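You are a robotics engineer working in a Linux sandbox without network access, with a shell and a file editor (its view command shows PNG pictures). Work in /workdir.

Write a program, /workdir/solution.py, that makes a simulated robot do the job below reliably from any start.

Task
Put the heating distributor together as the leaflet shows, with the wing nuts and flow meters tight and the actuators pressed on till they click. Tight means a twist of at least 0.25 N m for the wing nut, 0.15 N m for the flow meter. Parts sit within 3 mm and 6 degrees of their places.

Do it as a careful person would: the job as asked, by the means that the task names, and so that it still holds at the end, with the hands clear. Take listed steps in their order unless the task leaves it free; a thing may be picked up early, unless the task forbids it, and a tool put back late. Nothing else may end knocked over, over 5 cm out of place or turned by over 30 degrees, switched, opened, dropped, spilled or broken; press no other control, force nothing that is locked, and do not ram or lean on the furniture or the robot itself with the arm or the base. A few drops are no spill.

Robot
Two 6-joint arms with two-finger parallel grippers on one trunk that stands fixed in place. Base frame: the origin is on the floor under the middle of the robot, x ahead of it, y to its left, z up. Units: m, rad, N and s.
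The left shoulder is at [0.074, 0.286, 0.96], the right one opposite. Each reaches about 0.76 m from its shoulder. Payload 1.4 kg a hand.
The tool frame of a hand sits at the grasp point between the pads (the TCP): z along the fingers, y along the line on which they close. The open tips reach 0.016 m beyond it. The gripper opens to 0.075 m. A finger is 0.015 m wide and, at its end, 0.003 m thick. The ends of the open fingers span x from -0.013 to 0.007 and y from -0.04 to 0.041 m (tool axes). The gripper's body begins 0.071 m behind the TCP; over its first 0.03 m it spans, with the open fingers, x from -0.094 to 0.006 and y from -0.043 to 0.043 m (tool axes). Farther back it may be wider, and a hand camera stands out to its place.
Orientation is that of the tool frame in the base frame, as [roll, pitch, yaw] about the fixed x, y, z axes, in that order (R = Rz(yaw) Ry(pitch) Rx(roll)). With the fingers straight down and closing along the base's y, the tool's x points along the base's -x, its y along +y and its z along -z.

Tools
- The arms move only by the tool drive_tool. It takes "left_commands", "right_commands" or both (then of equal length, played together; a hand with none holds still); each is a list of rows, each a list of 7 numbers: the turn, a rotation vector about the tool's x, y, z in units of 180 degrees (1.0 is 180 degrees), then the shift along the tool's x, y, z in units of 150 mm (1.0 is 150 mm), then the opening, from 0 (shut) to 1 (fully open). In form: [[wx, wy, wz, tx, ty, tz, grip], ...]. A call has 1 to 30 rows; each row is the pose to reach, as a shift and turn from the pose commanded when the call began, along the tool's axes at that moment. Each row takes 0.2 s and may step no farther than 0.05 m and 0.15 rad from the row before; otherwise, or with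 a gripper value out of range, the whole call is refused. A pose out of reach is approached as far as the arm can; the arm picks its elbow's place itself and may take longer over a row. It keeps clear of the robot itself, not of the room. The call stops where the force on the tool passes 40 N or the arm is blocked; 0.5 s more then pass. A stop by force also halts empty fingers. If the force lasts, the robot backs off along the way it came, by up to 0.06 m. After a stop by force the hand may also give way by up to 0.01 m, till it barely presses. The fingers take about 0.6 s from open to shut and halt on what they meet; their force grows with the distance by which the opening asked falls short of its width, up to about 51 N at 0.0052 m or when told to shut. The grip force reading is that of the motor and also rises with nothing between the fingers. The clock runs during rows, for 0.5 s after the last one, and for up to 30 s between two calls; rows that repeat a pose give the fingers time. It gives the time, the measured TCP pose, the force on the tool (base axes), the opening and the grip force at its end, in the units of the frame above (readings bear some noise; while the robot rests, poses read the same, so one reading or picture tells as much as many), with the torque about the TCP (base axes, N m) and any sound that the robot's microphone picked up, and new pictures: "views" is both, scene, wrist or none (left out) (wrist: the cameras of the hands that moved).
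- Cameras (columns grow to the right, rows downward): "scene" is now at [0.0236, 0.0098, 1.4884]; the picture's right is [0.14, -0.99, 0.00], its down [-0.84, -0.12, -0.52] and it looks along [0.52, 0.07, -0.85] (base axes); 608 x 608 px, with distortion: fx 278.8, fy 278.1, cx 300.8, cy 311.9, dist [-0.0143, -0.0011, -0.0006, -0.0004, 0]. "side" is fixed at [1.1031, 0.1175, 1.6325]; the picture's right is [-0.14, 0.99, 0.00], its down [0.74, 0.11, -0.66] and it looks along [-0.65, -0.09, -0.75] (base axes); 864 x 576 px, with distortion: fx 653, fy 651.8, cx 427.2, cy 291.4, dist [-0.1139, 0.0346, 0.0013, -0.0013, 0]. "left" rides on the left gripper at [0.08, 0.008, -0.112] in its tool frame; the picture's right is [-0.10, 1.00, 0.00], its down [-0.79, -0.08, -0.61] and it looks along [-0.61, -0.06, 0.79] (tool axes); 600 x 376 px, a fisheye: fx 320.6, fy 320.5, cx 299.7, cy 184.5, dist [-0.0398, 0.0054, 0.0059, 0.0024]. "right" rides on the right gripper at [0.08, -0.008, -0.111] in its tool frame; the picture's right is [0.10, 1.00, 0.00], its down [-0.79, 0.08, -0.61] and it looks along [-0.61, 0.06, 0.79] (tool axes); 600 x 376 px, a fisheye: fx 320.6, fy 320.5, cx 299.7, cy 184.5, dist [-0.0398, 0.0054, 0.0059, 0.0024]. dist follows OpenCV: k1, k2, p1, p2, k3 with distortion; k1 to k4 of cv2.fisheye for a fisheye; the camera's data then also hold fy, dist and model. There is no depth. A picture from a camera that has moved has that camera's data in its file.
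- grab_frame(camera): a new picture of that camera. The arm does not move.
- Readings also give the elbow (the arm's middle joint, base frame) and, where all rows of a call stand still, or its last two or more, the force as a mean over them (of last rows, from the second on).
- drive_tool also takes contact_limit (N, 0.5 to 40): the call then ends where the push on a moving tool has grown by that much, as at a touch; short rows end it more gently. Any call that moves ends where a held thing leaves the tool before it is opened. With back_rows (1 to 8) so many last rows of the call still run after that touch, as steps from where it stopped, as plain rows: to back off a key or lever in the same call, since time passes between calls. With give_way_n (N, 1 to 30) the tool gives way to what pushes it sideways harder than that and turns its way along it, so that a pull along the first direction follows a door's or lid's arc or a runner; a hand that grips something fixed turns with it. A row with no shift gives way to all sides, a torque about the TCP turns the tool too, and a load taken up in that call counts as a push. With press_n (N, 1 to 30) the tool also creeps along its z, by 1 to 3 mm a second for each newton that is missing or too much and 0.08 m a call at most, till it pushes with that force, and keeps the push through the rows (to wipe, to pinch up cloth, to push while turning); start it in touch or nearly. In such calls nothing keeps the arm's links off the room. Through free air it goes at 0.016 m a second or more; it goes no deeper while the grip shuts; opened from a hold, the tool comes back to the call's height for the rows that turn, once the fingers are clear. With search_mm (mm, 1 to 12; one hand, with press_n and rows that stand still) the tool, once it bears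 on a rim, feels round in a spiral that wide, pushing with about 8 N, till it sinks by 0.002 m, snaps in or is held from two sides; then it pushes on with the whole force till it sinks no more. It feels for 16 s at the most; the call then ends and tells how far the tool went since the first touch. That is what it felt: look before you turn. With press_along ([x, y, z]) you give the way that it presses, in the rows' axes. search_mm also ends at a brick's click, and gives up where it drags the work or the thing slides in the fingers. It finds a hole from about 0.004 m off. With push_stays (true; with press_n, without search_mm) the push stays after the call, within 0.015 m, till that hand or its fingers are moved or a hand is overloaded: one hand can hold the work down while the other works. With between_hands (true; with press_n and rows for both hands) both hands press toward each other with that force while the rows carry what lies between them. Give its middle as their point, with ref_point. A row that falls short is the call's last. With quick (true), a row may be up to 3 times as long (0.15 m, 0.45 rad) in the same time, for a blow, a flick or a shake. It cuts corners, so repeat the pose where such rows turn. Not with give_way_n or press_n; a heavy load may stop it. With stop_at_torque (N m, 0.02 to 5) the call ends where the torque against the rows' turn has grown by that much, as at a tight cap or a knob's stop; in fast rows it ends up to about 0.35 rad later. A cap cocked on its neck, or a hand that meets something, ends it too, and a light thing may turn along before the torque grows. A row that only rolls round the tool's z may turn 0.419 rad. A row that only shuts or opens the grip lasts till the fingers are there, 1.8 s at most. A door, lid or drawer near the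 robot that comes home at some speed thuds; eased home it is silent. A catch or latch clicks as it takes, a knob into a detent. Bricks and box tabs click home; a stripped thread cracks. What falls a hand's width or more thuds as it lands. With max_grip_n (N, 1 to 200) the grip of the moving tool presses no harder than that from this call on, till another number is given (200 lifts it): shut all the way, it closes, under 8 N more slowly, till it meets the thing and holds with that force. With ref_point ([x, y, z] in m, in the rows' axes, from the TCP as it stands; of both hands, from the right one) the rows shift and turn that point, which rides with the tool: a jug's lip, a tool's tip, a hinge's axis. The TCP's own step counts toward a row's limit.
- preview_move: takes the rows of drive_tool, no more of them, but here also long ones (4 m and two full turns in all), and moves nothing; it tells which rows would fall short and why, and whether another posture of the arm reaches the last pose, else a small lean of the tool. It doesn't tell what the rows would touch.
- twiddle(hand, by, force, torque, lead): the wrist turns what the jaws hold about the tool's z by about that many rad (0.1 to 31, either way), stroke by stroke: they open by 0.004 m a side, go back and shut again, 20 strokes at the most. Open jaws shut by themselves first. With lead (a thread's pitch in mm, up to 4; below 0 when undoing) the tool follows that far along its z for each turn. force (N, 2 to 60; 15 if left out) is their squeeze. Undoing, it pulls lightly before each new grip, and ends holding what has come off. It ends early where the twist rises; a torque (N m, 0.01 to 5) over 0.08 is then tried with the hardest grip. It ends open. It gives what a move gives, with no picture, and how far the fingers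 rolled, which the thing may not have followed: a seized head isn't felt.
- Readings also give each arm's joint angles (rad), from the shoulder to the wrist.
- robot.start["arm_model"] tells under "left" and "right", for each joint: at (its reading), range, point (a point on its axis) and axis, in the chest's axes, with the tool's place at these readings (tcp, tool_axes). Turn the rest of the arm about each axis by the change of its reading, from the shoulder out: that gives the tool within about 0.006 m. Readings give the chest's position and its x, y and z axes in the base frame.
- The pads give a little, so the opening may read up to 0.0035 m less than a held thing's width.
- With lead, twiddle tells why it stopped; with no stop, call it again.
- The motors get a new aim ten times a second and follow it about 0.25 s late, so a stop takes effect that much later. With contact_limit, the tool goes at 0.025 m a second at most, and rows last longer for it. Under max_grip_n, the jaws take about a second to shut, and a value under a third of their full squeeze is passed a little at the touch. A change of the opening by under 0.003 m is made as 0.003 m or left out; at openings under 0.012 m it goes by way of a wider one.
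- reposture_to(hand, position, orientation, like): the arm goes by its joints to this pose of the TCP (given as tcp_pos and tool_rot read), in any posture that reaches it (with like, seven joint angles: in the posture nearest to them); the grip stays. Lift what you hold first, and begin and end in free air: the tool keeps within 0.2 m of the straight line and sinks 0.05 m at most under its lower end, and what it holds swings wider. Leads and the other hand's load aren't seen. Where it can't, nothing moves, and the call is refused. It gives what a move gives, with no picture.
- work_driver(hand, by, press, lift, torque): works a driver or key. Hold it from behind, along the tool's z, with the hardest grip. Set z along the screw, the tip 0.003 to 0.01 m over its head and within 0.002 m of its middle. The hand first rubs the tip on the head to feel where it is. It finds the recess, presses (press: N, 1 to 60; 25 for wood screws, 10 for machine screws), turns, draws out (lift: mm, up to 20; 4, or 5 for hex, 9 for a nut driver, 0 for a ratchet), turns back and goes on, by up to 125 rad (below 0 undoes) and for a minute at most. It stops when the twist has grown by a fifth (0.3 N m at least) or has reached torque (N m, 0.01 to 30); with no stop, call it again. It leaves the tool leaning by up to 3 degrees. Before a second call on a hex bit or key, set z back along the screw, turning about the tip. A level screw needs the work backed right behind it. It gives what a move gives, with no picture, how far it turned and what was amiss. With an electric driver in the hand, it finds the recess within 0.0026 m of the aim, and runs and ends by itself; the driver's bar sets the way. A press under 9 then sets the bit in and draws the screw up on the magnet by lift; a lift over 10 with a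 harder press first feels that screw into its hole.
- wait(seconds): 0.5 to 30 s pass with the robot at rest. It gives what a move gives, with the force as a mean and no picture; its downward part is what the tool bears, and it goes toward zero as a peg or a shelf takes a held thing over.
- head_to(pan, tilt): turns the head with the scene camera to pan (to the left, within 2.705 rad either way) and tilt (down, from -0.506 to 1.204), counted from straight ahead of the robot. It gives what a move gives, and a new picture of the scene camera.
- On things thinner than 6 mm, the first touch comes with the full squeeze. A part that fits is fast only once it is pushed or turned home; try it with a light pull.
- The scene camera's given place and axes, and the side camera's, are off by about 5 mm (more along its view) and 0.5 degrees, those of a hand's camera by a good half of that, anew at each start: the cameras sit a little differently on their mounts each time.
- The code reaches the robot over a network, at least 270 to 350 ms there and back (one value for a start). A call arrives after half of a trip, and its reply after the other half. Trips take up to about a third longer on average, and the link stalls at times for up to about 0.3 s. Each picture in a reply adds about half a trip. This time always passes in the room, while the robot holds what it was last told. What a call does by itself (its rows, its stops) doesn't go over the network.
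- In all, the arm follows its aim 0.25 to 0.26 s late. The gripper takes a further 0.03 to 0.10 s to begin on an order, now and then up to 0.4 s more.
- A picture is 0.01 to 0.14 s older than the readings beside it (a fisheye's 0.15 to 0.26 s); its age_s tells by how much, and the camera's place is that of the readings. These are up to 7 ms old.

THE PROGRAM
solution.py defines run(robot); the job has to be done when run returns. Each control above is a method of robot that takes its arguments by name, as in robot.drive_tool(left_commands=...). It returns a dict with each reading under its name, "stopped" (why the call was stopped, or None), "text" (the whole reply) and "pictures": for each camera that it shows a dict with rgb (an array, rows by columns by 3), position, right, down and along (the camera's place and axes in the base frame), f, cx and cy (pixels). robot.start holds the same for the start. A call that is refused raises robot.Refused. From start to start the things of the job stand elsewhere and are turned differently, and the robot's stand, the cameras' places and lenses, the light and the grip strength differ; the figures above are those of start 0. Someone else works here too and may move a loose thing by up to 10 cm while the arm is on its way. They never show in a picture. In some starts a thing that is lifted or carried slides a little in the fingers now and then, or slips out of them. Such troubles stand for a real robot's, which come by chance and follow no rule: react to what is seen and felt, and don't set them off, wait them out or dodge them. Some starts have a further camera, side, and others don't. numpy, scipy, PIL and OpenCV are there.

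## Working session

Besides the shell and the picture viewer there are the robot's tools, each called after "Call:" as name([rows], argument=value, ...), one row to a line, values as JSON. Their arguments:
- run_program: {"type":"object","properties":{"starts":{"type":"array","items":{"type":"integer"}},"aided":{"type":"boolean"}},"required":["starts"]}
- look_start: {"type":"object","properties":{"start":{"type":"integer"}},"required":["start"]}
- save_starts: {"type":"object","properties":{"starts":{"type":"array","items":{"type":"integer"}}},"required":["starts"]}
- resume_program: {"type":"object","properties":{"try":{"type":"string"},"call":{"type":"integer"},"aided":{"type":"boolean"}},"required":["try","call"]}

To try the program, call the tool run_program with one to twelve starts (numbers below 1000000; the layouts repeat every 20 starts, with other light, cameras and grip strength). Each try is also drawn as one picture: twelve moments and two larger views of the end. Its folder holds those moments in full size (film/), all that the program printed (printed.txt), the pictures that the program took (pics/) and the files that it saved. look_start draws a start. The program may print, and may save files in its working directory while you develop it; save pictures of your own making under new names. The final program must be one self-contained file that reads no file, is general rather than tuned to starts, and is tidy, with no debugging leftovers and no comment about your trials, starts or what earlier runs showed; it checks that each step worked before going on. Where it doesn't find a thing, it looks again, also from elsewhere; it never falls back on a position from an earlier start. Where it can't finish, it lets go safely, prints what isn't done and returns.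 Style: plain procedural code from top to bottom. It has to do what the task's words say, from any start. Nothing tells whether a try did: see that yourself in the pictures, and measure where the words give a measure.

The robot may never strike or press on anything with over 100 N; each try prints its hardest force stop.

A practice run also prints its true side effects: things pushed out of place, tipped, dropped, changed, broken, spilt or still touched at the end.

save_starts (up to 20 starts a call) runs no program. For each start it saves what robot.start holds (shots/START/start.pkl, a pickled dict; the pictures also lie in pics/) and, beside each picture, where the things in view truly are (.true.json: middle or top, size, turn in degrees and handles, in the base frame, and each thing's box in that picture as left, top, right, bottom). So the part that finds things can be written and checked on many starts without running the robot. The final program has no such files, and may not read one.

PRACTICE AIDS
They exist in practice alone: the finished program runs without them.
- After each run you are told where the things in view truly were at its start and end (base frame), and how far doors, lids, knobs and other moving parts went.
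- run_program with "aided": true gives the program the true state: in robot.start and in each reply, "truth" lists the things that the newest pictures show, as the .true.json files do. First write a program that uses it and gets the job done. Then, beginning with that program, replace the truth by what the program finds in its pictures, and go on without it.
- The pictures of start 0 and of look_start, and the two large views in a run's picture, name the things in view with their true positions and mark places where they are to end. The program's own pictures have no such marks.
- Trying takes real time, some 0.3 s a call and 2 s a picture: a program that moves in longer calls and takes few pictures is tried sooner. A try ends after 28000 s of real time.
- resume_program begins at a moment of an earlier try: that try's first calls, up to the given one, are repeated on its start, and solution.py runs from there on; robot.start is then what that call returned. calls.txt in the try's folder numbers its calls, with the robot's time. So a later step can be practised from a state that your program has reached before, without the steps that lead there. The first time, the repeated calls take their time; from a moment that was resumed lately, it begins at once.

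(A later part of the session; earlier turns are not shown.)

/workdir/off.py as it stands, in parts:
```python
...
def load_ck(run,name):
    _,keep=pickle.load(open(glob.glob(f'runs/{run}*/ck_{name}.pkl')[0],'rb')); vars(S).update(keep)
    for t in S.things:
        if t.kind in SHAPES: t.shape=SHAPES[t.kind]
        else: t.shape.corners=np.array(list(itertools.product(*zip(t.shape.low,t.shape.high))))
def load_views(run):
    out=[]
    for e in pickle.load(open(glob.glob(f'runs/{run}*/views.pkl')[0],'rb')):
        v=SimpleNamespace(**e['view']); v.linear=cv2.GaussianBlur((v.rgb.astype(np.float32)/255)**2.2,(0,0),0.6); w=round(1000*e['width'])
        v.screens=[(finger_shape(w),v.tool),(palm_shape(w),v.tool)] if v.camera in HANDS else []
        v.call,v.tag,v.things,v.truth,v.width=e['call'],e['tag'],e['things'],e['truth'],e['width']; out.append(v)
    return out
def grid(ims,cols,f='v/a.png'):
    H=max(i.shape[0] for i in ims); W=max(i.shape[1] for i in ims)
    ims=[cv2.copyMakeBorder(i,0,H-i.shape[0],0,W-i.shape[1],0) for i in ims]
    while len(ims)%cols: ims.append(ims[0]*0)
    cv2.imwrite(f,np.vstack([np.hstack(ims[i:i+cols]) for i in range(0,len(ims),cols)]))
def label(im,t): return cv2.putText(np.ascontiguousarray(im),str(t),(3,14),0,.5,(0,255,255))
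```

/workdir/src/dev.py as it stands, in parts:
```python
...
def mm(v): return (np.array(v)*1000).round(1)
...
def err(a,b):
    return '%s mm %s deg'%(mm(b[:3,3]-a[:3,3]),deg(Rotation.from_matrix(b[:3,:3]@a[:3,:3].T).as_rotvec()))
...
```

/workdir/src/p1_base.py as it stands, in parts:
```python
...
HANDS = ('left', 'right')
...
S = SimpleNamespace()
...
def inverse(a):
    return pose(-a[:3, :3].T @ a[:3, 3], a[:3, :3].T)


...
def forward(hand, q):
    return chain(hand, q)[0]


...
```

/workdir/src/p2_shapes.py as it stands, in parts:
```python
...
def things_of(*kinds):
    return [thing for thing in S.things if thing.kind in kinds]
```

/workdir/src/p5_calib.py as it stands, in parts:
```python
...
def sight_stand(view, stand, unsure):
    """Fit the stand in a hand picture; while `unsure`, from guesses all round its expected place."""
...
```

```bash
cd /workdir; cat src/p4_plan.py src/p5_calib.py src/p6_carry.py
```

```text
# ---------------------------------------------------------------- keeping clear

def hand_points(width):
    """Points on the hand at an opening, and the room that each needs."""
    return hand_points_mm(3 * int(np.ceil(width / 0.003 - 0.01)))


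@functools.lru_cache(None)
def hand_points_mm(width):
    fingers = skin(finger_shape(width), 0.005)
    tips = [(x, side * (width / 2000 + y), z) for side in (-1, 1) for x, y, z in ((.006, .003, .016), (-.0075, .002, .0145))]
    fingers = np.vstack([fingers, tips])
    body = np.vstack([skin(palm_shape(width), 0.016), skin(CAMERA, 0.016)])
    return np.vstack([fingers, body]), np.r_[0.001 + 0.05 * (0.016 - fingers[:, 2]), np.full(len(body), 0.007)]


@functools.lru_cache(None)
def load_points(kind):
    return skin(SHAPES[kind], 0.012 if 'bar' in kind else 0.006)


def arm_points(hand, q, width):
    tool, points, _ = chain(hand, q)
    near, room = hand_points(width)
    links = [np.linspace(points[2], points[3], 8), np.linspace(points[3], points[4], 3),
             np.linspace(points[4], apply(tool, (-0.044, 0, -0.125)), 3)]
    return np.vstack([apply(tool, near)] + links), np.r_[room, np.full(14, 0.045)]


def spare(form, points, room, enough=0.03):
    """The least spare room between a shape and points in its frame."""
    near = np.maximum(form.low - points, points - form.high).max(1) - room < enough
    if not near.any():
        return enough
    beyond = points[near] @ form.planes[:, :3].T + form.planes[:, 3]
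    return min(enough, (np.maximum.reduceat(beyond, form.first, axis=1).min(1) - room[near]).min())


def gap(points, room, left_out=(), enough=0.03, floor=TABLE):
    """The least spare room between points and the table, the trunk and the things."""
    room = np.broadcast_to(room, len(points))
    least = min((points[:, 2] - room).min() - floor, spare(TRUNK, points, room + 0.012, enough))
    low, high = points.min(0) - room.max() - enough, points.max(0) + room.max() + enough
    for thing in S.things:
        corners = apply(thing.pose, thing.shape.corners)
        if (corners.max(0) > low).all() and (corners.min(0) < high).all() and not any(thing is other for other in left_out):
            least = spare(thing.shape, (points - thing.pose[:3, 3]) @ thing.pose[:3, :3], room, least)
    return least


def lies_free(thing, where):
    """Whether a thing can be laid down at a pose."""
    points = apply(where, load_points(thing.kind))
    feet = points[points[:, 2] < TABLE + 0.012]
    return on_table(feet).all() and gap(points + Z * np.clip(TABLE + 0.013 - points[:, 2:], 0, 1), 0.012, [thing]) > 0


def on_table(points):
    return (points[:, 0] > S.edge[0]) & (points[:, 1] < S.edge[1]) & (points[:, 1] > S.edge[2])


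def free_spots(thing):
    """Places on the table, near an arm, with nothing close by."""
    spots = np.array(list(itertools.product(np.arange(0.22, 0.66, 0.025), np.arange(-0.5, 0.7, 0.035), [TABLE + 0.03])))
    return [spot for spot in spots[on_table(spots - 0.01 * X)] if min(radius(hand, spot) for hand in HANDS) < 0.58
            and gap(spot[None] - 0.0001 * Z, 0.029, [thing]) > 0]


def arm_gap(hand, q, width, left_out=()):
    return gap(*arm_points(hand, q, width), left_out)


def travel_gap(hand, q):
    """Spare room round the arm and its load."""
    arm = S.arm[hand]
    if arm.load is None:
        return arm_gap(hand, q, max(arm.width, opening(hand)))
    points, room = arm_points(hand, q, opening(hand))
    carried = apply(forward(hand, q) @ arm.hold, load_points(arm.load.kind))
    return gap(np.vstack([points, carried]), np.r_[room, np.full(len(carried), 0.002)], [arm.load])


def sweep(hand, start, goal, stride):
    """Evenly spaced joint positions after `start` up to `goal`, with the tool about `stride` apart."""
    count = int(max(np.abs(goal - start) * [0.5, 0.4, 0.35, 0.3, 0.25, 0.25]) / stride) + 1
    return list(np.linspace(start, goal, count + 1)[1:])


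def route(hand, goal, margin=0.02):
    """Corners of a way to a joint position that keeps `margin` clear, or as clear as its ends are."""
    start = joints(hand)
    ends = [(forward(hand, q)[:3, 3], travel_gap(hand, q) - 0.002) for q in (start, goal)]

    def passable(a, b):
        for q in sweep(hand, a, b, 0.015):
            point = forward(hand, q)[:3, 3]
            if travel_gap(hand, q) < min([margin] + [spare + 0.2 * np.linalg.norm(point - end) for end, spare in ends]):
                return False
        return True

    def ways_out(q):
        tool = forward(hand, q)
        outs = [solve_joints(hand, lifted(backed(tool, back), up), 0.05)
                for back, up in ((0, 0.04), (0.05, 0), (0, 0.09), (0.06, 0.06), (0, 0.15), (0.1, 0.1))]
        outs += [q + [0, -0.4, 0.3, 0, 0, 0], q + [0, -0.7, 0.5, 0, 0, 0]]
        return [q] + [out for out in outs if out is not None and slack(hand, out) > 0.05 and passable(q, out)]

    if passable(start, goal):
        return [start, goal]
    pairs = sorted(itertools.product(ways_out(start), ways_out(goal)),
                   key=lambda pair: np.abs(np.diff([start, *pair, goal], axis=0)).max(1).sum())
    for a, b in pairs:
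        if passable(a, b):
            return [start, a, b, goal]
    for a, b in pairs[::-1] * 3:
        between = (a + b) / 2 + S.random.normal(0, 0.3, 6) + [0, -0.3, 0, 0, 0, 0]
        if slack(hand, between) > 0.05 and passable(a, between) and passable(between, b):
            return [start, a, between, b, goal]
    raise Setback('no clear way for the %s arm' % hand)


def travel(hand, goal, margin=0.02, width=None):
    """Go to a joint position, round whatever is in the way."""
    arm = S.arm[hand]
    corners = route(hand, goal, margin)
    stride = 0.035 if arm.load is None else 0.022
    path = [q for a, b in zip(corners, corners[1:]) if b is not a for q in sweep(hand, a, b, stride)]
    if not follow(hand, path[:-1] + sweep(hand, ([corners[0]] + path)[-2], goal, stride / 2.5), width):
        raise Setback('the %s arm was stopped on its way' % hand)


def park(hand):
    side = 1 if hand == 'left' else -1
    rest = np.array([1.3 * side, -0.3, 1.9, 1.1, 0, 0])
    if np.abs(joints(hand) - rest).max() > 0.2:
        travel(hand, rest, 0.028)


# ---------------------------------------------------------------- calibration on the stand

def viewpoint(hand, target, distance, roll, tilt, swing=0.0):
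    """Joint position with a point in the open part of the hand camera's picture, or None."""
    rotation = pointing(bearing(hand, target) + swing, tilt, roll)
    sight = np.array([0.08, 0, -0.112]) + distance * unit(np.array([-0.33, 0, 1]))
    return solve_joints(hand, pose(target - rotation @ sight, rotation), 0.2)


def refit_arms(sightings):
    """Find the joint offsets and the stand's place that explain the pictures of it best."""
    stand = things_of('stand')[0]

    def misfit(unknown):
        where = S.stand_seen @ from_vector([unknown[12], unknown[13], 0, 0, 0, unknown[14]])
        rows = [unknown / ([0.04] * 12 + [0.006, 0.006, 0.015])]
        for view, seen, weight in sightings:
            offset = unknown[6 * HANDS.index(view.camera):][:6]
            camera = forward(view.camera, view.joints + offset) @ S.arm[view.camera].mount @ view.mount
            rows.append(weight @ to_vector(inverse(camera @ seen) @ where))
        return np.concatenate(rows)

    unknown = least_squares(misfit, np.zeros(15), x_scale=0.01, loss='soft_l1', f_scale=2).x
    S.arm['left'].offset, S.arm['right'].offset = unknown[:6], unknown[6:12]
    stand.pose = S.stand_seen @ from_vector([unknown[12], unknown[13], 0, 0, 0, unknown[14]])


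def sight_stand(view, stand, unsure):
    """Fit the stand in a hand picture; while `unsure`, from guesses all round its expected place."""
    turns = [(0, 0)] + [(a, b) for a in (-0.11, 0, 0.11) for b in (-0.11, 0, 0.11) if unsure and (a or b)]
    fits = []
    for a, b in turns:
        guess = view.pose @ from_vector([0, 0, 0, a, b, 0]) @ inverse(view.pose) @ stand.pose
        sighting = (view, stand.shape, np.eye(4), view.screens)
        fits.append(fit([sighting], guess, [0.02] * 3 + [0.06] * 3, (24, 20, 16, 12, 8, 5, 3, 2, 2)))
        if fits[-1].share > 0.6:
            break
    return max(fits, key=lambda found: found.hits)


def calibrate():
    """Learn where the hands truly are from pictures of the stand's coloured panels and of the fingers."""
    stand, sightings = things_of('stand')[0], []
    S.stand_seen = stand.pose
    for hand in sorted(HANDS, key=lambda name: radius(name, stand.pose[:3, 3])):
        views = []
        for roll, swing in [(0, 0), (0.7, 0.4), (1.5, -0.3), (0.4, -0.5), (-0.4, 0.5), (-1.5, 0.3), (-0.8, -0.4),
                            (0, 0.1), (1, 0), (-1, 0), (0.2, 0.3), (-0.2, -0.3)]:
            tilts = np.arange(0, 1.3, 0.15)[::1 if len(views) % 2 else -1]
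            spots = (viewpoint(hand, stand.pose[:3, 3], distance, roll, tilt, swing)
                     for distance in (0.27, 0.32, 0.38, 0.45) for tilt in tilts)
            least = 0.05 if len(views) < 2 else 0.025
            q = next((q for q in spots if q is not None and gap(*arm_points(hand, q, 0.075), enough=0.06) > least), None)
            if q is None or len(views) == 8:
                continue
            travel(hand, q, 0.028)
            view = look(hand)
            found = sight_stand(view, stand, len(views) < 3)
            snap(view, 'cal')
            if found.share > 0.4 and found.hits > 60:
                spread = 4 * np.linalg.inv(found.information) + np.diag(np.square([0.0012] * 3 + [0.005] * 3))
                sightings.append((view, inverse(view.pose) @ found.pose, np.linalg.cholesky(np.linalg.inv(spread)).T))
                views.append(view)
                refit_arms(sightings)
        if len(views) < 3:
            raise Setback('the %s camera could not make out the stand' % hand)
        for view in views:
            view.pose = view.mount
        fingers = [(view, view.screens[0][0], np.eye(4), [(view.screens[1][0], np.eye(4))]) for view in views]
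        S.arm[hand].mount = inverse(fit(fingers, np.eye(4), [0.002] * 3 + [0.004] * 3, (10, 8, 5, 3, 2, 2)).pose)
        refit_arms(sightings)
        park(hand)


# ---------------------------------------------------------------- picking and placing

SMALL = ('nut', 'meter', 'actuator')
TIPS = np.array([[0.0059, 0, 0.016], [-0.0075, 0, 0.0145]])
GRIP_FORCE = {'red bar': 200, 'blue bar': 200, 'strap': 200, 'nut': 30, 'meter': 40, 'actuator': 40}
ON_SIDE = np.array([[0, 0, 1], [1, 0, 0], [0, 1, 0.0]])


def lying(kind, centre, azimuth):
    """Pose of a small part on its side, with its top towards an azimuth."""
    rotation, size = spin(2, azimuth) @ ON_SIDE, SHAPES[kind].high
    return pose(np.r_[centre[:2], TABLE + size[1]] - rotation[:, 2] * size[2] / 2, rotation)


def middle(thing):
    return apply(thing.pose, (thing.shape.low + thing.shape.high) / 2)


def levelled(where):
    return pose(np.r_[where[:2, 3], TABLE], spin(2, heading(where[:3, 0])))


def tip_grasp(point, rotation, width, cost, frame=np.eye(3)):
    """A grasp with the fingertips' lowest corner at a point; `frame` is the thing's rotation as it lies."""
    corner = min(TIPS, key=lambda tip: (rotation @ tip)[2])
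    return SimpleNamespace(tool=pose(rotation=frame.T) @ pose(point - rotation @ corner, rotation), width=width, cost=cost)


@functools.lru_cache(None)
def grasps(kind):
    """Ways to hold a thing: the tool's pose in the thing's frame, the width between the pads, and a cost."""
    found = []
    for tilt, turn in itertools.product(np.radians(np.arange(-45, 61, 5)), (0, np.pi)):
        if 'bar' in kind:
            found.append(tip_grasp(np.array([-0.012, 0, -0.01]), pointing(turn, tilt), 0.034, abs(tilt)))
            for skew in (-0.25, 0, 0.25):
                rotation = pointing(turn + np.pi / 2 + skew, tilt)
                point = Z * 0.0185 + 0.003 * np.sign(tilt + 0.1) * spin(2, turn + np.pi / 2 + skew)[0:3, 0]
                found.append(tip_grasp(point, rotation, 0.027, 3.5 + 2 * abs(tilt) + 3 * abs(skew)))
        elif kind == 'strap':
            rotation = pointing(turn + np.pi / 2, tilt)
            for along in (-0.045, 0, 0.045):
                point = np.array([0, along + 0.008 * rotation[1, 2], 0.004])
                found.append(tip_grasp(point, rotation, 0.022, 0.5 * abs(tilt) + 30 * abs(along)))
        else:
            along, depth, width = {'nut': (0.017, 0.007, 0.042), 'meter': (0.027, 0.009, 0.026),
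                                   'actuator': (0.033, 0.01, 0.04)}[kind]
            found.append(tip_grasp(np.array([along, 0, -depth]), pointing(turn, tilt), width, 0, ON_SIDE))
            length = SHAPES[kind].high[2]
            if tilt >= 0:
                point = np.array([length / 2, 0, -0.006]) + 0.003 * pointing(turn + np.pi / 2, tilt)[:, 2] * [1, 1, 0]
                found.append(tip_grasp(point, pointing(turn + np.pi / 2, tilt), length, 1.5, ON_SIDE))
    return [grasp for grasp in found if spare(SHAPES[kind], apply(grasp.tool, hand_points(clear_width(grasp))[0]),
                                              hand_points(clear_width(grasp))[1]) > -0.0015]


def clear_width(grasp):
    return min(0.075, grasp.width + 0.018)


def width_round(thing, tool):
    """The opening that fits round a thing which lies askew between the fingers."""
    points = apply(inverse(tool) @ thing.pose, load_points(thing.kind))
    between = (points[:, 0] < 0.012) & (points[:, 0] > 0.7 * points[:, 2] - 0.025) & (points[:, 2] < 0.021)
    return 2 * np.abs(points[between, 1]).max(initial=0) + 0.012


def turned_about(where, centre, angle):
    return pose(centre, spin(2, angle)) @ pose(-centre) @ where


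def resting(kind, centre, azimuth):
    """Pose of a thing laid down on the table."""
    if kind in SMALL:
        return lying(kind, centre, azimuth)
    return pose(np.r_[centre[:2], TABLE - SHAPES[kind].low[2]], spin(2, azimuth))


def room_for(hand, grasp, thing, where, width):
    """Spare room for the arm that takes or leaves a thing at a pose."""
    tool = where @ grasp.tool
    least = 1.0
    for stage in (tool, backed(tool, 0.018), backed(tool, 0.035), lifted(tool, 0.018), lifted(tool, 0.035)):
        points, room = arm_points(hand, solve_many(hand, stage), width)
        if (points[:, 2] - room).min() < TABLE - 0.001:
            return -1.0
        least = min(least, gap(points, room, [thing], 0.008, 0))
        if least < 0:
            break
    return least


def plan_carry(thing, goals):
    """The first step of the cheapest way to bring a thing to one of the goals, laying it down between grasps."""
    stops = [resting(thing.kind, spot, azimuth) for spot in free_spots(thing)
             for azimuth in np.arange(0, 2 * np.pi, np.pi / 6)]
    skews = np.array([0] if 'bar' in thing.kind else [0, 0.25, -0.25, 0.5, -0.5, 0.7, -0.7])
    starts = [turned_about(thing.pose, middle(thing), skew) for skew in skews]
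    poses, ends = np.array(starts + goals + stops), slice(len(starts), len(starts) + len(goals))
    ways = list(itertools.product(HANDS, grasps(thing.kind)))
    cost = np.empty((len(poses), len(ways)))
    for k, (hand, grasp) in enumerate(ways):
        tools = poses @ grasp.tool
        margin = np.minimum(slack(hand, solve_many(hand, tools)), slack(hand, solve_many(hand, lifted(tools, 0.035))))
        cost[:, k] = np.where(margin > 0.08, 2 + grasp.cost / 2 + np.maximum(0, 0.4 - margin) / 0.3, np.inf)
        lowest = apply(grasp.tool, hand_points(0.05)[0]) @ poses[-1, 2, :3] + poses[-1, 2, 3] - hand_points(0.05)[1]
        cost[ends.stop:, k] += np.inf if lowest.min() < TABLE - 0.001 else 0
        cost[1:ends.start, k] += np.inf if thing.kind == 'nut' and grasp.width > 0.03 else 0
        cost[ends, k] += 20 * np.maximum(0, np.arccos(np.clip(-tools[ends, 2, 2], -1, 1)) - 0.9)
    checked, fits = set(), {}
    for _ in range(3000):
        total, steps = np.r_[3 * np.abs(skews), np.full(len(poses) - len(skews), np.inf)], []
        for _ in range(3):
            taken = total[:, None] + cost
            source = taken.argmin(0)
            laid = taken[source, range(len(ways))] + cost
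            way = laid.argmin(1)
            total = laid[range(len(poses)), way]
            steps.append((total[ends].copy(), source, way))
            total[:ends.stop] = np.inf
        last = min(range(3), key=lambda n: steps[n][0].min())
        if not np.isfinite(steps[last][0].min()):
            return None
        at, used = ends.start + steps[last][0].argmin(), []
        for _, source, way in steps[last::-1]:
            used += [(at, way[at]), (source[way[at]], way[at])]
            at = source[way[at]]
        if checked.issuperset(used):
            hand, grasp = ways[used[-1][1]]
            return SimpleNamespace(hand=hand, grasp=grasp, skew=skews[at], goal=poses[used[-2][0]], steps=last + 1)
        for at, k in set(used) - checked:
            checked.add((at, k))
            if at >= ends.stop and at not in fits:
                fits[at] = lies_free(thing, poses[at])
                cost[at] += 0 if fits[at] else np.inf
            if np.isfinite(cost[at, k]):
                hand, grasp = ways[k]
                width = grasp.width + 0.005 if ends.start <= at < ends.stop else clear_width(grasp)
                if 0 < at < ends.start:
                    width = width_round(thing, poses[at] @ grasp.tool)
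                room = room_for(hand, grasp, thing, poses[at], width) if width <= 0.075 else -1
                cost[at, k] += np.inf if room < 0 else 6 * (1 - room / 0.008) ** 2
    return None
```

```bash
cd /workdir; cat src/p7_skills.py src/p8_screw.py src/dev.py; for f in e1.py e2.py e3.py build.py off.py sv.py lg.sh; do echo "#### $f"; cat $f; done
```

```text
def locate(view, thing):
    """Refit a loose thing in a hand picture. Gives its pose as this picture has it."""
    if thing.kind in SMALL:
        guess, doubt = lying(thing.kind, middle(thing), heading(thing.pose[:3, 2])), (0.006, 0.0006, 0.006, 0.01, 0.15, 0.01)
    elif thing.kind == 'strap':
        guess, doubt = levelled(thing.pose), (0.006, 0.008, 0.0006, 0.006, 0.006, 0.08)
    else:
        guess, doubt = thing.pose, (0.008, 0.008, 0.005, 0.03, 0.02, 0.05)
    fits = []
    for dx, dy in itertools.product((0, -0.009, 0.009), repeat=2):
        fits.append(fit_thing(view, thing, doubt, (14, 10, 7, 5, 3, 2, 2), pose((dx, dy, 0)) @ guess))
        if fits[-1].share > 0.6:
            break
    found = max(fits, key=lambda f: f.hits)
    say('locate', thing.kind, round(found.share, 2), found.hits, err(thing.pose, found.pose))
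    thing.pose = found.pose
    snap(view, 'locate')
    return found


def locate_stand(view):
    """Refit the stand together with the bars that lie in it."""
    stand = things_of('stand')[0]
    members = [(stand, np.eye(4))] + [(bar, bar.place) for bar in things_of('red bar', 'blue bar') if bar.place is not None]
    sightings = [(view, thing.shape, relative, scene_around(view, thing)) for thing, relative in members]
    found = fit(sightings, levelled(stand.pose), (0.006, 0.006, 0.004, 0.015, 0.015, 0.03))
    say('stand', round(found.share, 2), found.hits, err(stand.pose, found.pose), mm(np.sqrt(np.diag(np.linalg.inv(found.information)))))
    stand.pose = found.pose
    for thing in S.things:
        if thing.place is not None:
            thing.pose = stand.pose @ thing.place
    return found


def locate_load(view):
    """Refit what the hand holds."""
    arm = S.arm[view.camera]
    thing = arm.load
    doubt = (0.001, 0.0006, 0.001, 0.01, 0.03, 0.01)
    found = fit([(view, thing.shape, arm.hold, view.screens)], view.tool, doubt, (8, 5, 3, 2, 2))
    say('load', round(found.share, 2), found.hits, err(np.eye(4), inverse(view.tool) @ found.pose), mm(np.sqrt(np.diag(np.linalg.inv(found.information)))))
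    thing.pose = found.pose @ arm.hold
    arm.hold = inverse(view.tool) @ thing.pose
    return found


def pick(plan, thing):
    hand, grasp, arm = plan.hand, plan.grasp, S.arm[plan.hand]

    def goal():
        return turned_about(thing.pose, middle(thing), plan.skew) @ grasp.tool

    width = min(0.075, width_round(thing, goal())) if plan.skew else clear_width(grasp)
    travel(hand, solve_many(hand, backed(goal(), 0.04)), width=width)
    for distance, within in ((0.018, 0.002), (0, 0.001)):
        locate(look(hand), thing)
        shift(hand, backed(goal(), distance), 0.006)
        settle(hand, backed(goal(), distance), 0.01 * Z, goal()[:3, 2], within, (0.0025 if distance == 0 else 0.006, 0.04))
    say('at grasp', err(goal(), tool_pose(hand)))
    arm.hold = inverse(tool_pose(hand)) @ goal() @ inverse(grasp.tool)
    set_jaws(hand, 0, GRIP_FORCE[thing.kind])
    say('closed', opening(hand), S.reply[hand + '_grasp_force'], force(hand))
    if abs(opening(hand) - grasp.width) > 0.005:
        set_jaws(hand, width)
        raise Setback('the fingers missed the ' + thing.kind)
    arm.hold = pose((0, -(arm.hold @ grasp.tool)[1, 3], 0)) @ arm.hold
    arm.load, arm.weight = thing, BAR_WEIGHT * ('bar' in thing.kind)
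    shift(hand, lifted(tool_pose(hand), 0.035), 0.006)
    view = look(hand)
    locate_load(view)
    snap(view, 'held')


def release(hand, clearance=0.012):
    arm = S.arm[hand]
    thing, arm.weight = arm.load, 0
    thing.pose = tool_pose(hand) @ arm.hold
    set_jaws(hand, 0, GRIP_FORCE[thing.kind])
    set_jaws(hand, opening(hand) + clearance)
    arm.load = None
    shift(hand, backed(tool_pose(hand), 0.035), 0.008)


def lay(hand, where):
    arm = S.arm[hand]
    thing, tool = arm.load, where @ inverse(arm.hold)
    travel(hand, solve_many(hand, lifted(tool, 0.03)))
    shift(hand, lifted(tool, -0.003), 0.004, free=False)
    release(hand)
    thing.pose = where
    locate(look(hand), thing)


def fetch(thing, places):
    stand = things_of('stand')[0]
    for _ in range(4):
        plan = plan_carry(thing, [stand.pose @ place for place in places])
        say('plan', thing.kind, plan.hand, plan.steps, plan.skew, plan.grasp.width, deg(np.arccos(-(plan.goal @ plan.grasp.tool)[2, 2])), plan.goal[:3, 3])
        pick(plan, thing)
        if plan.steps == 1:
            return plan.hand, inverse(stand.pose) @ plan.goal
        lay(plan.hand, plan.goal)


def hover(hand, entry, tip, within, slop=0.03, clearance=0.005):
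    """Hold the load's leading point just over its entry pose on the stand, on the arc that the shoulder takes.

    Gives where on the entry's level that arc arrives.
    """
    arm, stand = S.arm[hand], things_of('stand')[0]
    for attempt in range(5):
        view = look(hand)
        locate_load(view)
        locate_stand(view)
        snap(view, 'hover')
        point = apply(arm.hold, tip)
        way = unit(jacobian(hand, joints(hand), apply(stand.pose @ entry, tip))[:3, 1])
        goal = pose(-way * clearance) @ stand.pose @ entry @ inverse(arm.hold)
        before = apply(tool_pose(hand), point)
        say('hover', err(tool_pose(hand) @ arm.hold, goal @ arm.hold), near(arm.load))
        settle(hand, goal, point, way, within, (0.0025, slop))
        if np.linalg.norm(apply(tool_pose(hand), point) - before) < 0.0012:
            break
    now, target = apply(tool_pose(hand), point), apply(stand.pose @ entry, tip)
    return now + way * (target[2] - now[2]) / way[2] - target


def height_over(hand, where, tip):
    """How far the load's leading point is above its place in a pose on the stand."""
    return apply(tool_pose(hand) @ S.arm[hand].hold, tip)[2] - apply(things_of('stand')[0].pose @ where, tip)[2]


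def nod(hand, rise):
    """Raise or lower the hand by the shoulder alone, so that the other joints stay as they are."""
    q = joints(hand)
    turn = rise / jacobian(hand, q, forward(hand, q)[:3, 3])[2, 1]
    follow(hand, [q + np.eye(6)[1] * turn * k / 4 for k in range(1, 5)], free=False)


# ---------------------------------------------------------------- screwing

TURNING_GRIPS = {'nut': [(0.004, 0.052)], 'meter': [(0.019, 0.035), (0.04, 0.024)], 'actuator': [(0.038, 0.049)]}


def grip_at(base, azimuth, tilt, height):
    """Tool pose for an upright part; with a negative tilt the camera is on top."""
    rotation = pointing(azimuth + np.pi * (tilt < 0), tilt)
    point = base + Z * height + 0.011 * rotation[:, 2] * [1, 1, 0] + 0.006 * np.cos(tilt) * rotation[:, 0] * [1, 1, 0] * (tilt >= 0)
    return tip_grasp(point, rotation, 0, 0).tool


def plan_stroke(thing, bases):
    """The widest sweep round an upright part that is free at all of its heights."""
    best, step = None, np.radians(6)
    for hand, tilt, (height, width) in itertools.product(HANDS, np.radians([0, 15, 25, 35, 42, 50, 57, 65, -25, -40, -55]),
                                                         TURNING_GRIPS[thing.kind]):
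        azimuths = bearing(hand, bases[0]) + step * np.arange(-25, 26)
        qs = solve_many(hand, np.array([[grip_at(base, azimuth, tilt, height) for base in bases] for azimuth in azimuths]))
        free, run = slack(hand, qs).min(1) > 0.12, 0
        for k, azimuth in enumerate(azimuths):
            if best and min(free.sum() * step, np.pi) - 0.3 * abs(tilt) - 10 * height < best.score:
                break
            run = run + 1 if free[k] and all(arm_gap(hand, q, width, [thing]) > 0.001 for q in qs[k]) else 0
            sweep = min((run - 1) * step, np.pi)
            if run > 1 and (best is None or sweep - 0.3 * abs(tilt) - 10 * height > best.score):
                best = SimpleNamespace(hand=hand, tilt=tilt, height=height, width=width, first=azimuth, sweep=sweep,
                                       score=sweep - 0.3 * abs(tilt) - 10 * height)
    return best
# ======================================================== development aids
import pickle, base64, zlib, time, sys, traceback
np.set_printoptions(precision=4,suppress=True,linewidth=170)
LOGF=None
def say(*a):
    global LOGF
    if LOGF is None: LOGF=open('log.txt','w')
    print('[%d t%.0f]'%(CALLS[0],S.reply['time']),*a,file=LOGF); LOGF.flush()
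CALLS=[0]; VIEWS=[]
class Spy:
    def __init__(s,r): s.r=r; s.start=r.start; s.Refused=r.Refused
    def __getattr__(s,n):
        def f(**k):
            out=getattr(s.r,n)(**k); CALLS[0]+=1
            if n=='grab_frame':
                S.reply['truth']=out.get('truth')

            if out.get('stopped') or 'out of reach' in out.get('text','') or n in('twiddle',) or 'search_mm' in k or 'sound' in out.get('text','') or 'click' in out.get('text',''):
                say('   >>',n,{a:b for a,b in k.items() if 'commands' not in a},out.get('stopped'),'|',' / '.join(l for l in out['text'].split('\n') if not l.startswith(('left_','right_','chest','head','time','truth')))[:600])
            return out
        return f
def mm(v): return (np.array(v)*1000).round(1)
def deg(v): return np.degrees(v).round(1)
def err(a,b):
    return '%s mm %s deg'%(mm(b[:3,3]-a[:3,3]),deg(Rotation.from_matrix(b[:3,:3]@a[:3,:3].T).as_rotvec()))
def force(h): return S.reply.get(h+'_mean force',S.reply[h+'_ft_force']),S.reply[h+'_wrist_torque']
def draw(view,scene,scale=1.0,others=None):
    im=cv2.resize(view.rgb[:,:,::-1],None,fx=scale,fy=scale,interpolation=cv2.INTER_CUBIC)
    for k,(m,T) in enumerate(scene):
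        e=outline(view,m,T,view.screens+[s for j,s in enumerate(scene) if j!=k])[0]
        for u,v in pixels(view,apply(T,e[:,:3])).reshape(-1,2):
            cv2.circle(im,(int(((u+.5)*scale-.5)*16),int(((v+.5)*scale-.5)*16)),9,(0,255,0),-1,cv2.LINE_AA,4)
    return im
def snap(view,tag):
    VIEWS.append(dict(call=CALLS[0],tag=tag,view={k:v for k,v in vars(view).items() if k not in('linear','screens','chance','tint')},width=opening(view.camera) if view.camera in HANDS else 0,
        things=[(t.kind,t.pose.copy()) for t in S.things if t.kind in SHAPES],truth=S.reply.get('truth')))
def checkpoint(name):
    keep={k:v for k,v in vars(S).items() if k not in('robot','reply')}
    shapes=[t.shape for t in S.things]
    for t in S.things:
        if t.kind in SHAPES: t.shape=None
    pickle.dump((CALLS[0],keep),open('ck_%s.pkl'%name,'wb')); say('checkpoint',name)
    for t,s in zip(S.things,shapes): t.shape=s
def restore(robot,blob):
    CALLS[0],keep=pickle.loads(zlib.decompress(base64.b64decode(blob))); vars(S).update(keep); S.robot=robot; S.reply=robot.start
    for t in S.things:
        if t.kind in SHAPES: t.shape=SHAPES[t.kind]
        else: t.shape.corners=np.array(list(itertools.product(*zip(t.shape.low,t.shape.high))))
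NAMES={'distributor stand':'stand','red flow bar':'red bar','blue return bar':'blue bar','clamp strap':'strap','wing nut':'nut','flow meter':'meter','valve actuator':'actuator','meter holder':'holder','bar rest':'rest'}
def truth(kind=None):
    T=S.reply.get('truth') or []
    return [(t['name'],t['centre'],t['yaw'],t['tilt']) for t in T if kind is None or NAMES.get(t['name'])==kind]
def run(robot):
    robot=Spy(robot)
    try:
        if RESUME: restore(robot,RESUME)
        else: begin(robot)
        main()
    except Exception:
        say(traceback.format_exc()); print(traceback.format_exc()[-600:])
    finally:
        pickle.dump(VIEWS,open('views.pkl','wb'))
_follow=follow
def follow(hand,path,width=None,free=True,**o):
    q0=joints(hand); r=_follow(hand,path,width,free,**o)
    if VERB[0]: say('    follow',len(path),'want',mm(path[-1]-q0),'miss',mm(joints(hand)-path[-1]),err(forward(hand,path[-1]),tool_pose(hand)),force(hand)[0])
    return r
VERB=[1]
#### e1.py
def world_from(T):
    for t in T:
        k=NAMES.get(t['name']); c=np.array(t['centre']); yaw=np.radians(t['yaw']); R=spin(2,yaw); flat=pose([c[0],c[1],TABLE],R)
        if k in('stand','strap','holder','rest'): add_thing(k,flat)
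        elif k and 'bar' in k: add_thing(k,pose(c+R@[0.017,0,0.0035],R))
        elif k: add_thing(k,lying(k,c,yaw-np.pi/2))
        elif t['name']=='distributor leaflet': add_thing('leaflet',flat,shape([solid([(x,y,z) for x in(-215,215) for y,z in((-95,0),(80,255),(100,255),(100,0))],WHITE,0)]))
        elif 'leaflet' not in t['name']: add_thing('other',flat,shape([box(np.array([-500,500])*t['size'][0],np.array([-500,500])*t['size'][1],(0,1000*(t['foot_top_z'][1]-TABLE)),WHITE,0)]))
    if not things_of('rest'):
        a,b=things_of('red bar')[0].pose,things_of('blue bar')[0].pose
        add_thing('rest',pose(np.r_[a[:2,3]+a[:2,1]*.044,TABLE],a[:3,:3]))
    st=things_of('stand')[0].pose
    S.edge=[min(middle(t)[0] for t in things_of(*SMALL,'strap'))-0.015,things_of('rest')[0].pose[1,3],st[1,3]-0.45]
def from_truth():
    seen={}
    def note():
        for t in S.reply['truth']: seen[t['name'],tuple(t['centre'])]=t
    note()
    for h in HANDS:
        side=1 if h=='left' else -1
        follow(h,sweep(h,joints(h),np.array([1.3*side,-0.3,1.9,1.1,0,0]),0.035))
    for pan in (-0.5,0.8,0.15):
        S.reply=S.robot.head_to(pan=pan,tilt=1.0); note(); snap(look('scene'),'head')
    world_from(seen.values())
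#### e2.py
def turns(p,n): return [pose(p,spin(2,2*np.pi*k/n)) for k in range(n)]
def near(thing):
    t=min(truth(thing.kind),key=lambda t:np.linalg.norm(np.array(t[1])-middle(thing)),default=None)
    return t and t[1:]
def check(h,thing,tag):
    view=look(h); locate_load(view); locate_stand(view); snap(view,tag); say(tag,mm((inverse(things_of('stand')[0].pose)@thing.pose)[:3,3]),near(thing),truth('stand')[0][1:])
def bring(thing,places,rise):
    h,place=fetch(thing,places); entry=lifted(place,rise)
    travel(h,solve_many(h,lifted(things_of('stand')[0].pose@entry,.018)@inverse(S.arm[h].hold)))
    return h,place,entry
def put(thing,places,rise,tip,within,slop=.03):
    h,place,entry=bring(thing,places,rise)
    for k,off in enumerate([(0,0),(0,1.5),(0,-1.5),(1.5,0),(-1.5,0),(0,3),(0,-3)]):
        say('LAND',mm(hover(h,pose(np.r_[off,0]/1000)@entry,tip,within,slop)))
        nod(h,-height_over(h,entry,tip)-.007); sunk=-height_over(h,entry,tip); say('SUNK',mm(sunk),force(h)); check(h,thing,'down')
        if sunk>.004: break
        nod(h,.008)
    shift(h,lifted(tool_pose(h),-height_over(h,place,tip)-.002),.004,free=False); say('LEFT',mm(height_over(h,place,tip)),force(h))
    release(h); thing.place=place
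    view=look(h); locate_stand(view); snap(view,'placed'); say('placed',near(thing))
#### e3.py
def main():
    VERB[0]=0; from_truth(); calibrate(); checkpoint('cal')
    for h in HANDS:
        n=0
        for th in sorted(things_of(*SMALL,'strap','blue bar'),key=lambda t:middle(t)[1]):
            if h!=min(HANDS,key=lambda k:radius(k,middle(th))) or th.kind in('meter','actuator') and S.random.random()<.5: continue
            qs=(viewpoint(h,middle(th),d,roll,tilt) for d in(.22,.28,.36) for tilt in(0,.2,.4,.6) for roll in(0,1.5,-1.5))
            q=next((q for q in qs if q is not None and arm_gap(h,q,.075)>.025),None)
            if q is not None: travel(h,q,.028); snap(look(h),'part')
        park(h)
#### build.py
"""build.py EXPFILE [RUN CHECKPOINT]: development build of solution.py"""
import sys,glob,base64,zlib,pickle
src=''.join(open(f).read() for f in sorted(glob.glob('src/p*.py')))+open('src/dev.py').read()
blob=''
if len(sys.argv)>2:
    f=glob.glob(f'runs/{sys.argv[2]}*/ck_{sys.argv[3]}.pkl')[0]; raw=open(f,'rb').read()
    blob=base64.b64encode(zlib.compress(raw)).decode(); print(f,'call',pickle.loads(raw)[0])
open('solution.py','w').write(src+'RESUME=%r\n'%blob+open(sys.argv[1]).read())
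#### off.py
"""offline helpers: import * gives the program's namespace plus stored views"""
import glob,pickle
exec(''.join(open(f).read() for f in sorted(glob.glob('src/p*.py')))+open('src/dev.py').read())
def load_ck(run,name):
    _,keep=pickle.load(open(glob.glob(f'runs/{run}*/ck_{name}.pkl')[0],'rb')); vars(S).update(keep)
    for t in S.things:
        if t.kind in SHAPES: t.shape=SHAPES[t.kind]
        else: t.shape.corners=np.array(list(itertools.product(*zip(t.shape.low,t.shape.high))))
def load_views(run):
    out=[]
    for e in pickle.load(open(glob.glob(f'runs/{run}*/views.pkl')[0],'rb')):
        v=SimpleNamespace(**e['view']); v.linear=cv2.GaussianBlur((v.rgb.astype(np.float32)/255)**2.2,(0,0),0.6); w=round(1000*e['width'])
        v.screens=[(finger_shape(w),v.tool),(palm_shape(w),v.tool)] if v.camera in HANDS else []
        v.call,v.tag,v.things,v.truth,v.width=e['call'],e['tag'],e['things'],e['truth'],e['width']; out.append(v)
    return out
def grid(ims,cols,f='v/a.png'):
    H=max(i.shape[0] for i in ims); W=max(i.shape[1] for i in ims)
    ims=[cv2.copyMakeBorder(i,0,H-i.shape[0],0,W-i.shape[1],0) for i in ims]
    while len(ims)%cols: ims.append(ims[0]*0)
    cv2.imwrite(f,np.vstack([np.hstack(ims[i:i+cols]) for i in range(0,len(ims),cols)]))
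def label(im,t): return cv2.putText(np.ascontiguousarray(im),str(t),(3,14),0,.5,(0,255,255))
#### sv.py
"""sv.py RUN cols scale [tags/indices]: stored views with the models drawn in"""
from off import *
V=load_views(sys.argv[1]); cols=int(sys.argv[2]); sc=float(sys.argv[3]); sel=sys.argv[4:]
crop=None
if sel and sel[0].startswith('crop='): crop=[int(int(a)*sc) for a in sel[0][5:].split(',')]; sel=sel[1:]
plain='plain' in sel; sel=[a for a in sel if a!='plain']
ims=[]
for i,v in enumerate(V):
    if sel and v.tag not in sel and 'c%d'%v.call not in sel and str(i) not in sel: continue
    im=draw(v,[] if plain else [(SHAPES[k],P) for k,P in v.things],sc)
    if crop: im=im[crop[1]:crop[3],crop[0]:crop[2]]
    ims.append(label(im,'%d c%d %s'%(i,v.call,v.tag)))
grid(ims,cols); print(len(V),len(ims))
#### lg.sh
#!/bin/sh
cut -c1-${2:-170} /workdir/runs/$1*/log.txt | sed 's/deg \[.*//'
```

```bash
cd /workdir; cat > t.py <<'EOF'
from off import *
ims=[]
for s in (100,104,108,112,115,119):
    V=[v for v in load_views('024_start%d'%s) if v.tag=='head']
    ims.append(label(V[2].rgb[100:480,:,::-1],s))
grid(ims,2)
EOF
python3 t.py
```

```text
(no output)
```

View /workdir/v/a.png

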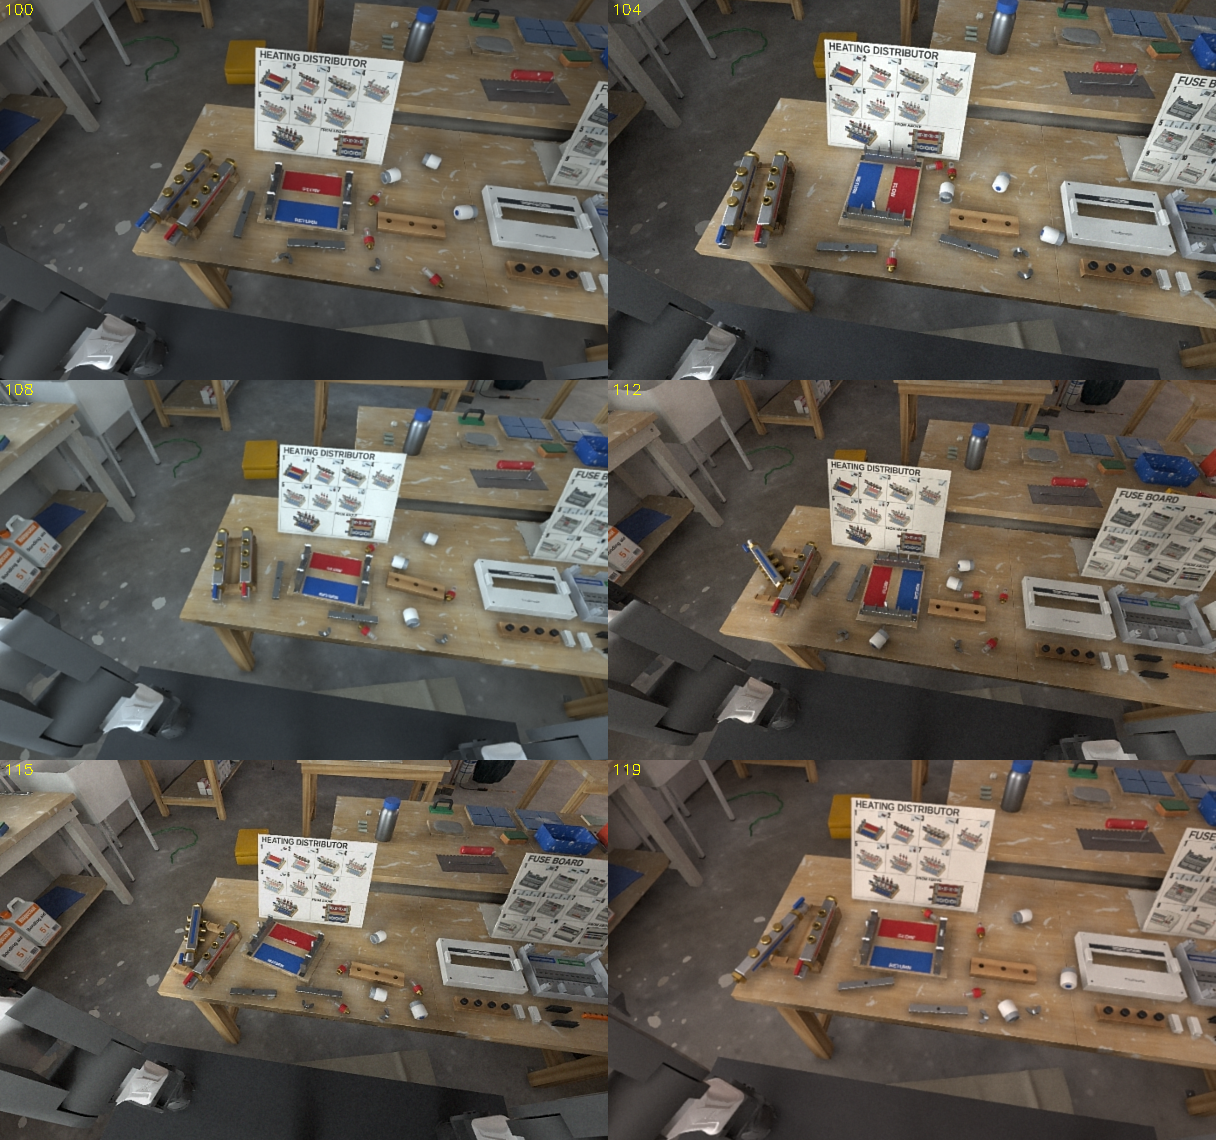

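```bash
cd /workdir; cat > t.py <<'EOF'
from off import *
ims=[]
for s in (100,108,112,119):
    V=[v for v in load_views('024_start%d'%s) if v.tag=='part']
    for k in (1,4): ims.append(label(V[k].rgb[:,:,::-1],s))
grid(ims,2)
EOF
python3 t.py
```

```text
(no output)
```

View /workdir/v/a.png

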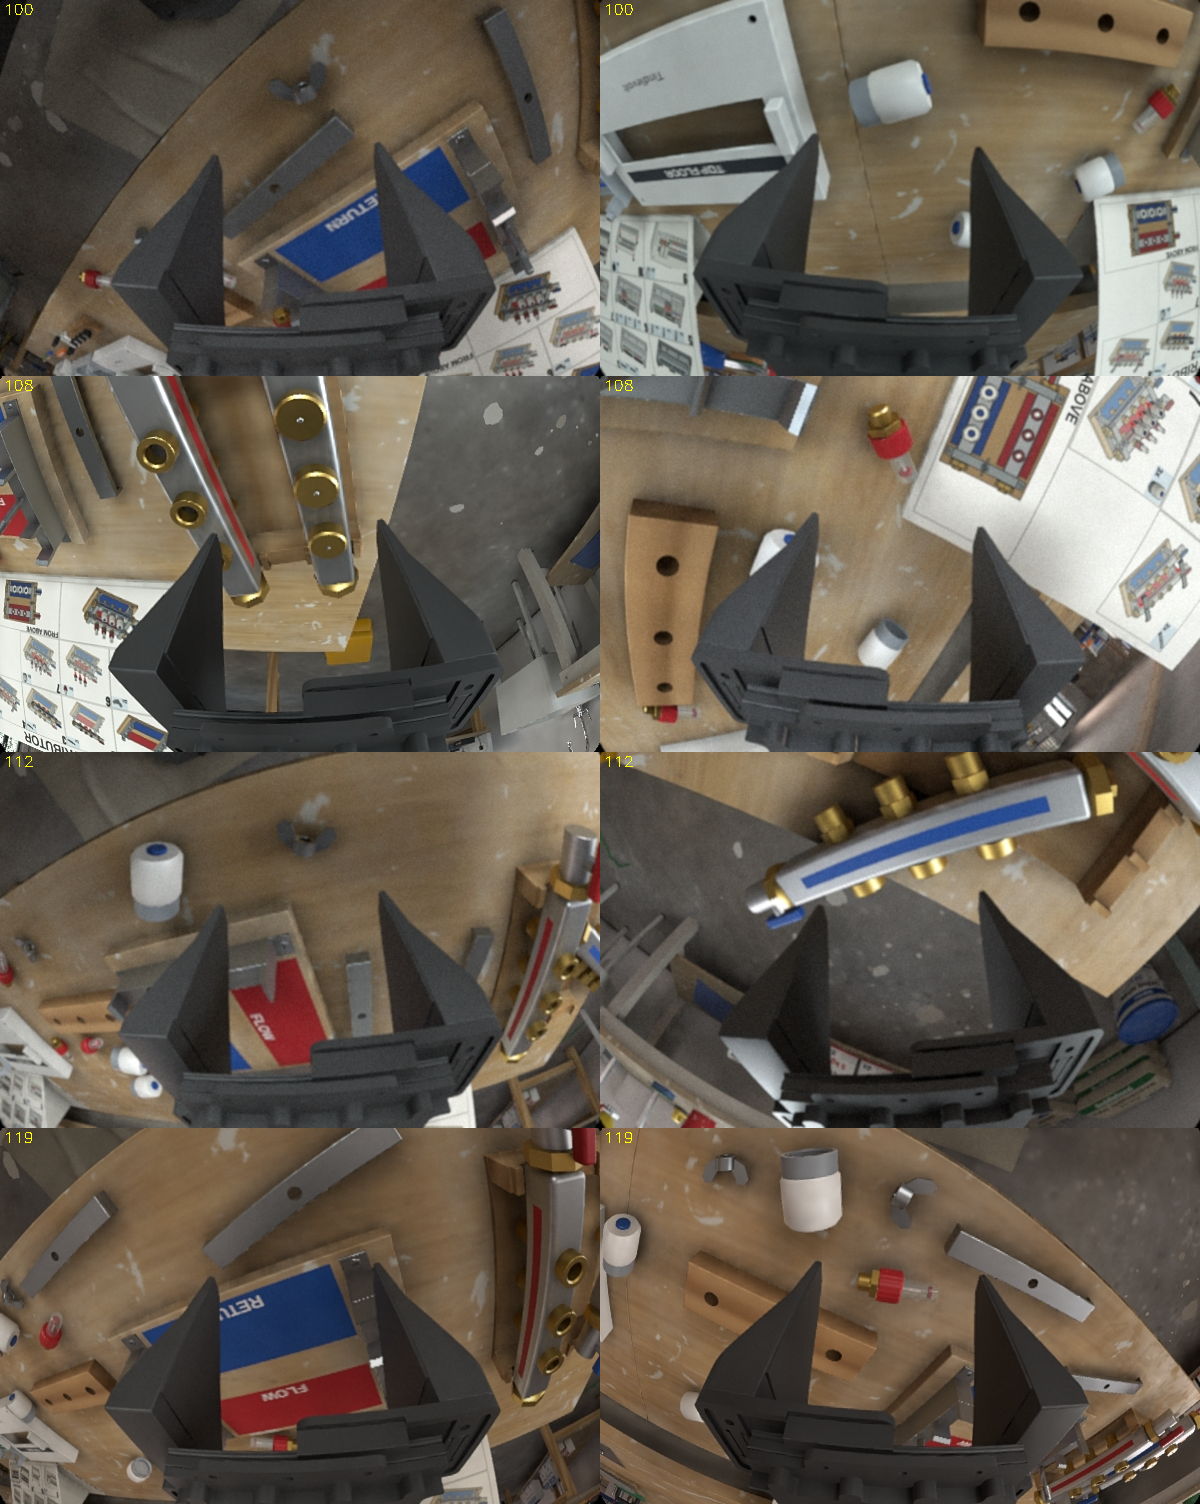

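```bash
cd /workdir; cat > c5.py <<'EOF'
from off import *
D={}
for s in (100,102,104,107,108,110,112,115,116,119):
    run='024_start%d'%s; load_ck(run,'cal'); V=[v for v in load_views(run) if v.tag=='cal']
    st=things_of('stand')[0]; true=S.stand_seen
    sight=[]
    for v in V:
        arm=S.arm[v.camera]; v.pose=forward(v.camera,v.joints+arm.offset)@arm.mount@v.mount
        v.tool=forward(v.camera,v.joints+arm.offset); v.screens=[(f,v.tool) for f,_ in v.screens]
        f=sight_stand(v,st,False)
        if f.share>.4 and f.hits>60:
            spread = 4 * np.linalg.inv(f.information) + np.diag(np.square([0.0012] * 3 + [0.005] * 3))
            sight.append((v.camera,v.joints,arm.mount@v.mount,inverse(v.pose)@f.pose,np.linalg.cholesky(np.linalg.inv(spread)).T))
    D[s]=(true,sight); print(s,len(V),len(sight),err(true,st.pose),[mm(S.arm[h].offset) for h in HANDS])
pickle.dump(D,open('c5.pkl','wb'))
EOF
python3 c5.py
```

```text
100 16 16 [3.5 4.8 0. ] mm [0.  0.  0.8] deg [array([ 19.5,  11.8,  -6.6,   1.7,  11.5, -44.1]), array([ 17.7,  -4.3,   5.7, -33.8,  12.6, -93.2])]
102 16 16 [ 23.9 -22.5   0. ] mm [ 0.   0.  -2.2] deg [array([ -44.5,   -0.5,   -5.6, -104.3,   -0.4,   22.4]), array([-61.2,  22.5, -15.2,  18.2, -29.7,  38. ])]
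104 17 16 [ 3.6 -9.5  0. ] mm [ 0.   0.  -1.8] deg [array([-22.7, -14.6,  12.7, -27.3,  -4.5,  44.9]), array([ -23.2,   25.2,  -30.4,   57.1,    9.8, -106.7])]
107 16 16 [-1.3  6.8  0. ] mm [0.  0.  0.3] deg [array([  2.8,   5.1,  -3. ,  20.3, -22.9,  17.9]), array([ 27.4,   2.7,  -3.6, -15. ,  54.6, -34.9])]
108 16 16 [-4.6  5.2  0. ] mm [0.  0.  0.5] deg [array([11.5,  7. , -2.6, 41.2, -9.4, 33.8]), array([-0.3, -1.1, 12.5,  4.3, -2.8, 54.4])]
110 16 16 [ 14.9 -22.7   0. ] mm [ 0.   0.  -2.7] deg [array([-40.6,  -3.1,  -5.9, -65.1,  28.2,  13.8]), array([-57. ,  29. , -27. ,  73.4,  12.9, -72.8])]
112 16 16 [8. 4. 0.] mm [0.  0.  0.4] deg [array([  6. ,  -1. ,  -3.3, -21.9,  -9.5,  21.1]), array([ 27.4,  -1.3,   0. , -46.5,  56.3, -12.1])]
115 16 16 [ 7.2 -9.6  0. ] mm [ 0.   0.  -0.9] deg [array([ -5.8,   1.2,  -4.2, -34.8,  21. , -39.5]), array([-29. ,  13.2, -10.2,  16.3, -21.4, -66.4])]
116 16 16 [-6.7 -1.6  0. ] mm [ 0.  0. -0.] deg [array([ 6.4,  2.4,  0.8, 27.1, 35.1, 63.9]), array([-9.8,  7.2, -7.4, 62.8, -5. , -3. ])]
119 16 16 [-5.7  4.5  0. ] mm [0.  0.  0.9] deg [array([ 13.9,   3.1,  -3.6,  53. ,  -1. , -12.4]), array([ -3.9,  11.5,  -4.8,  13.4, -29.3, -69.3])]
```

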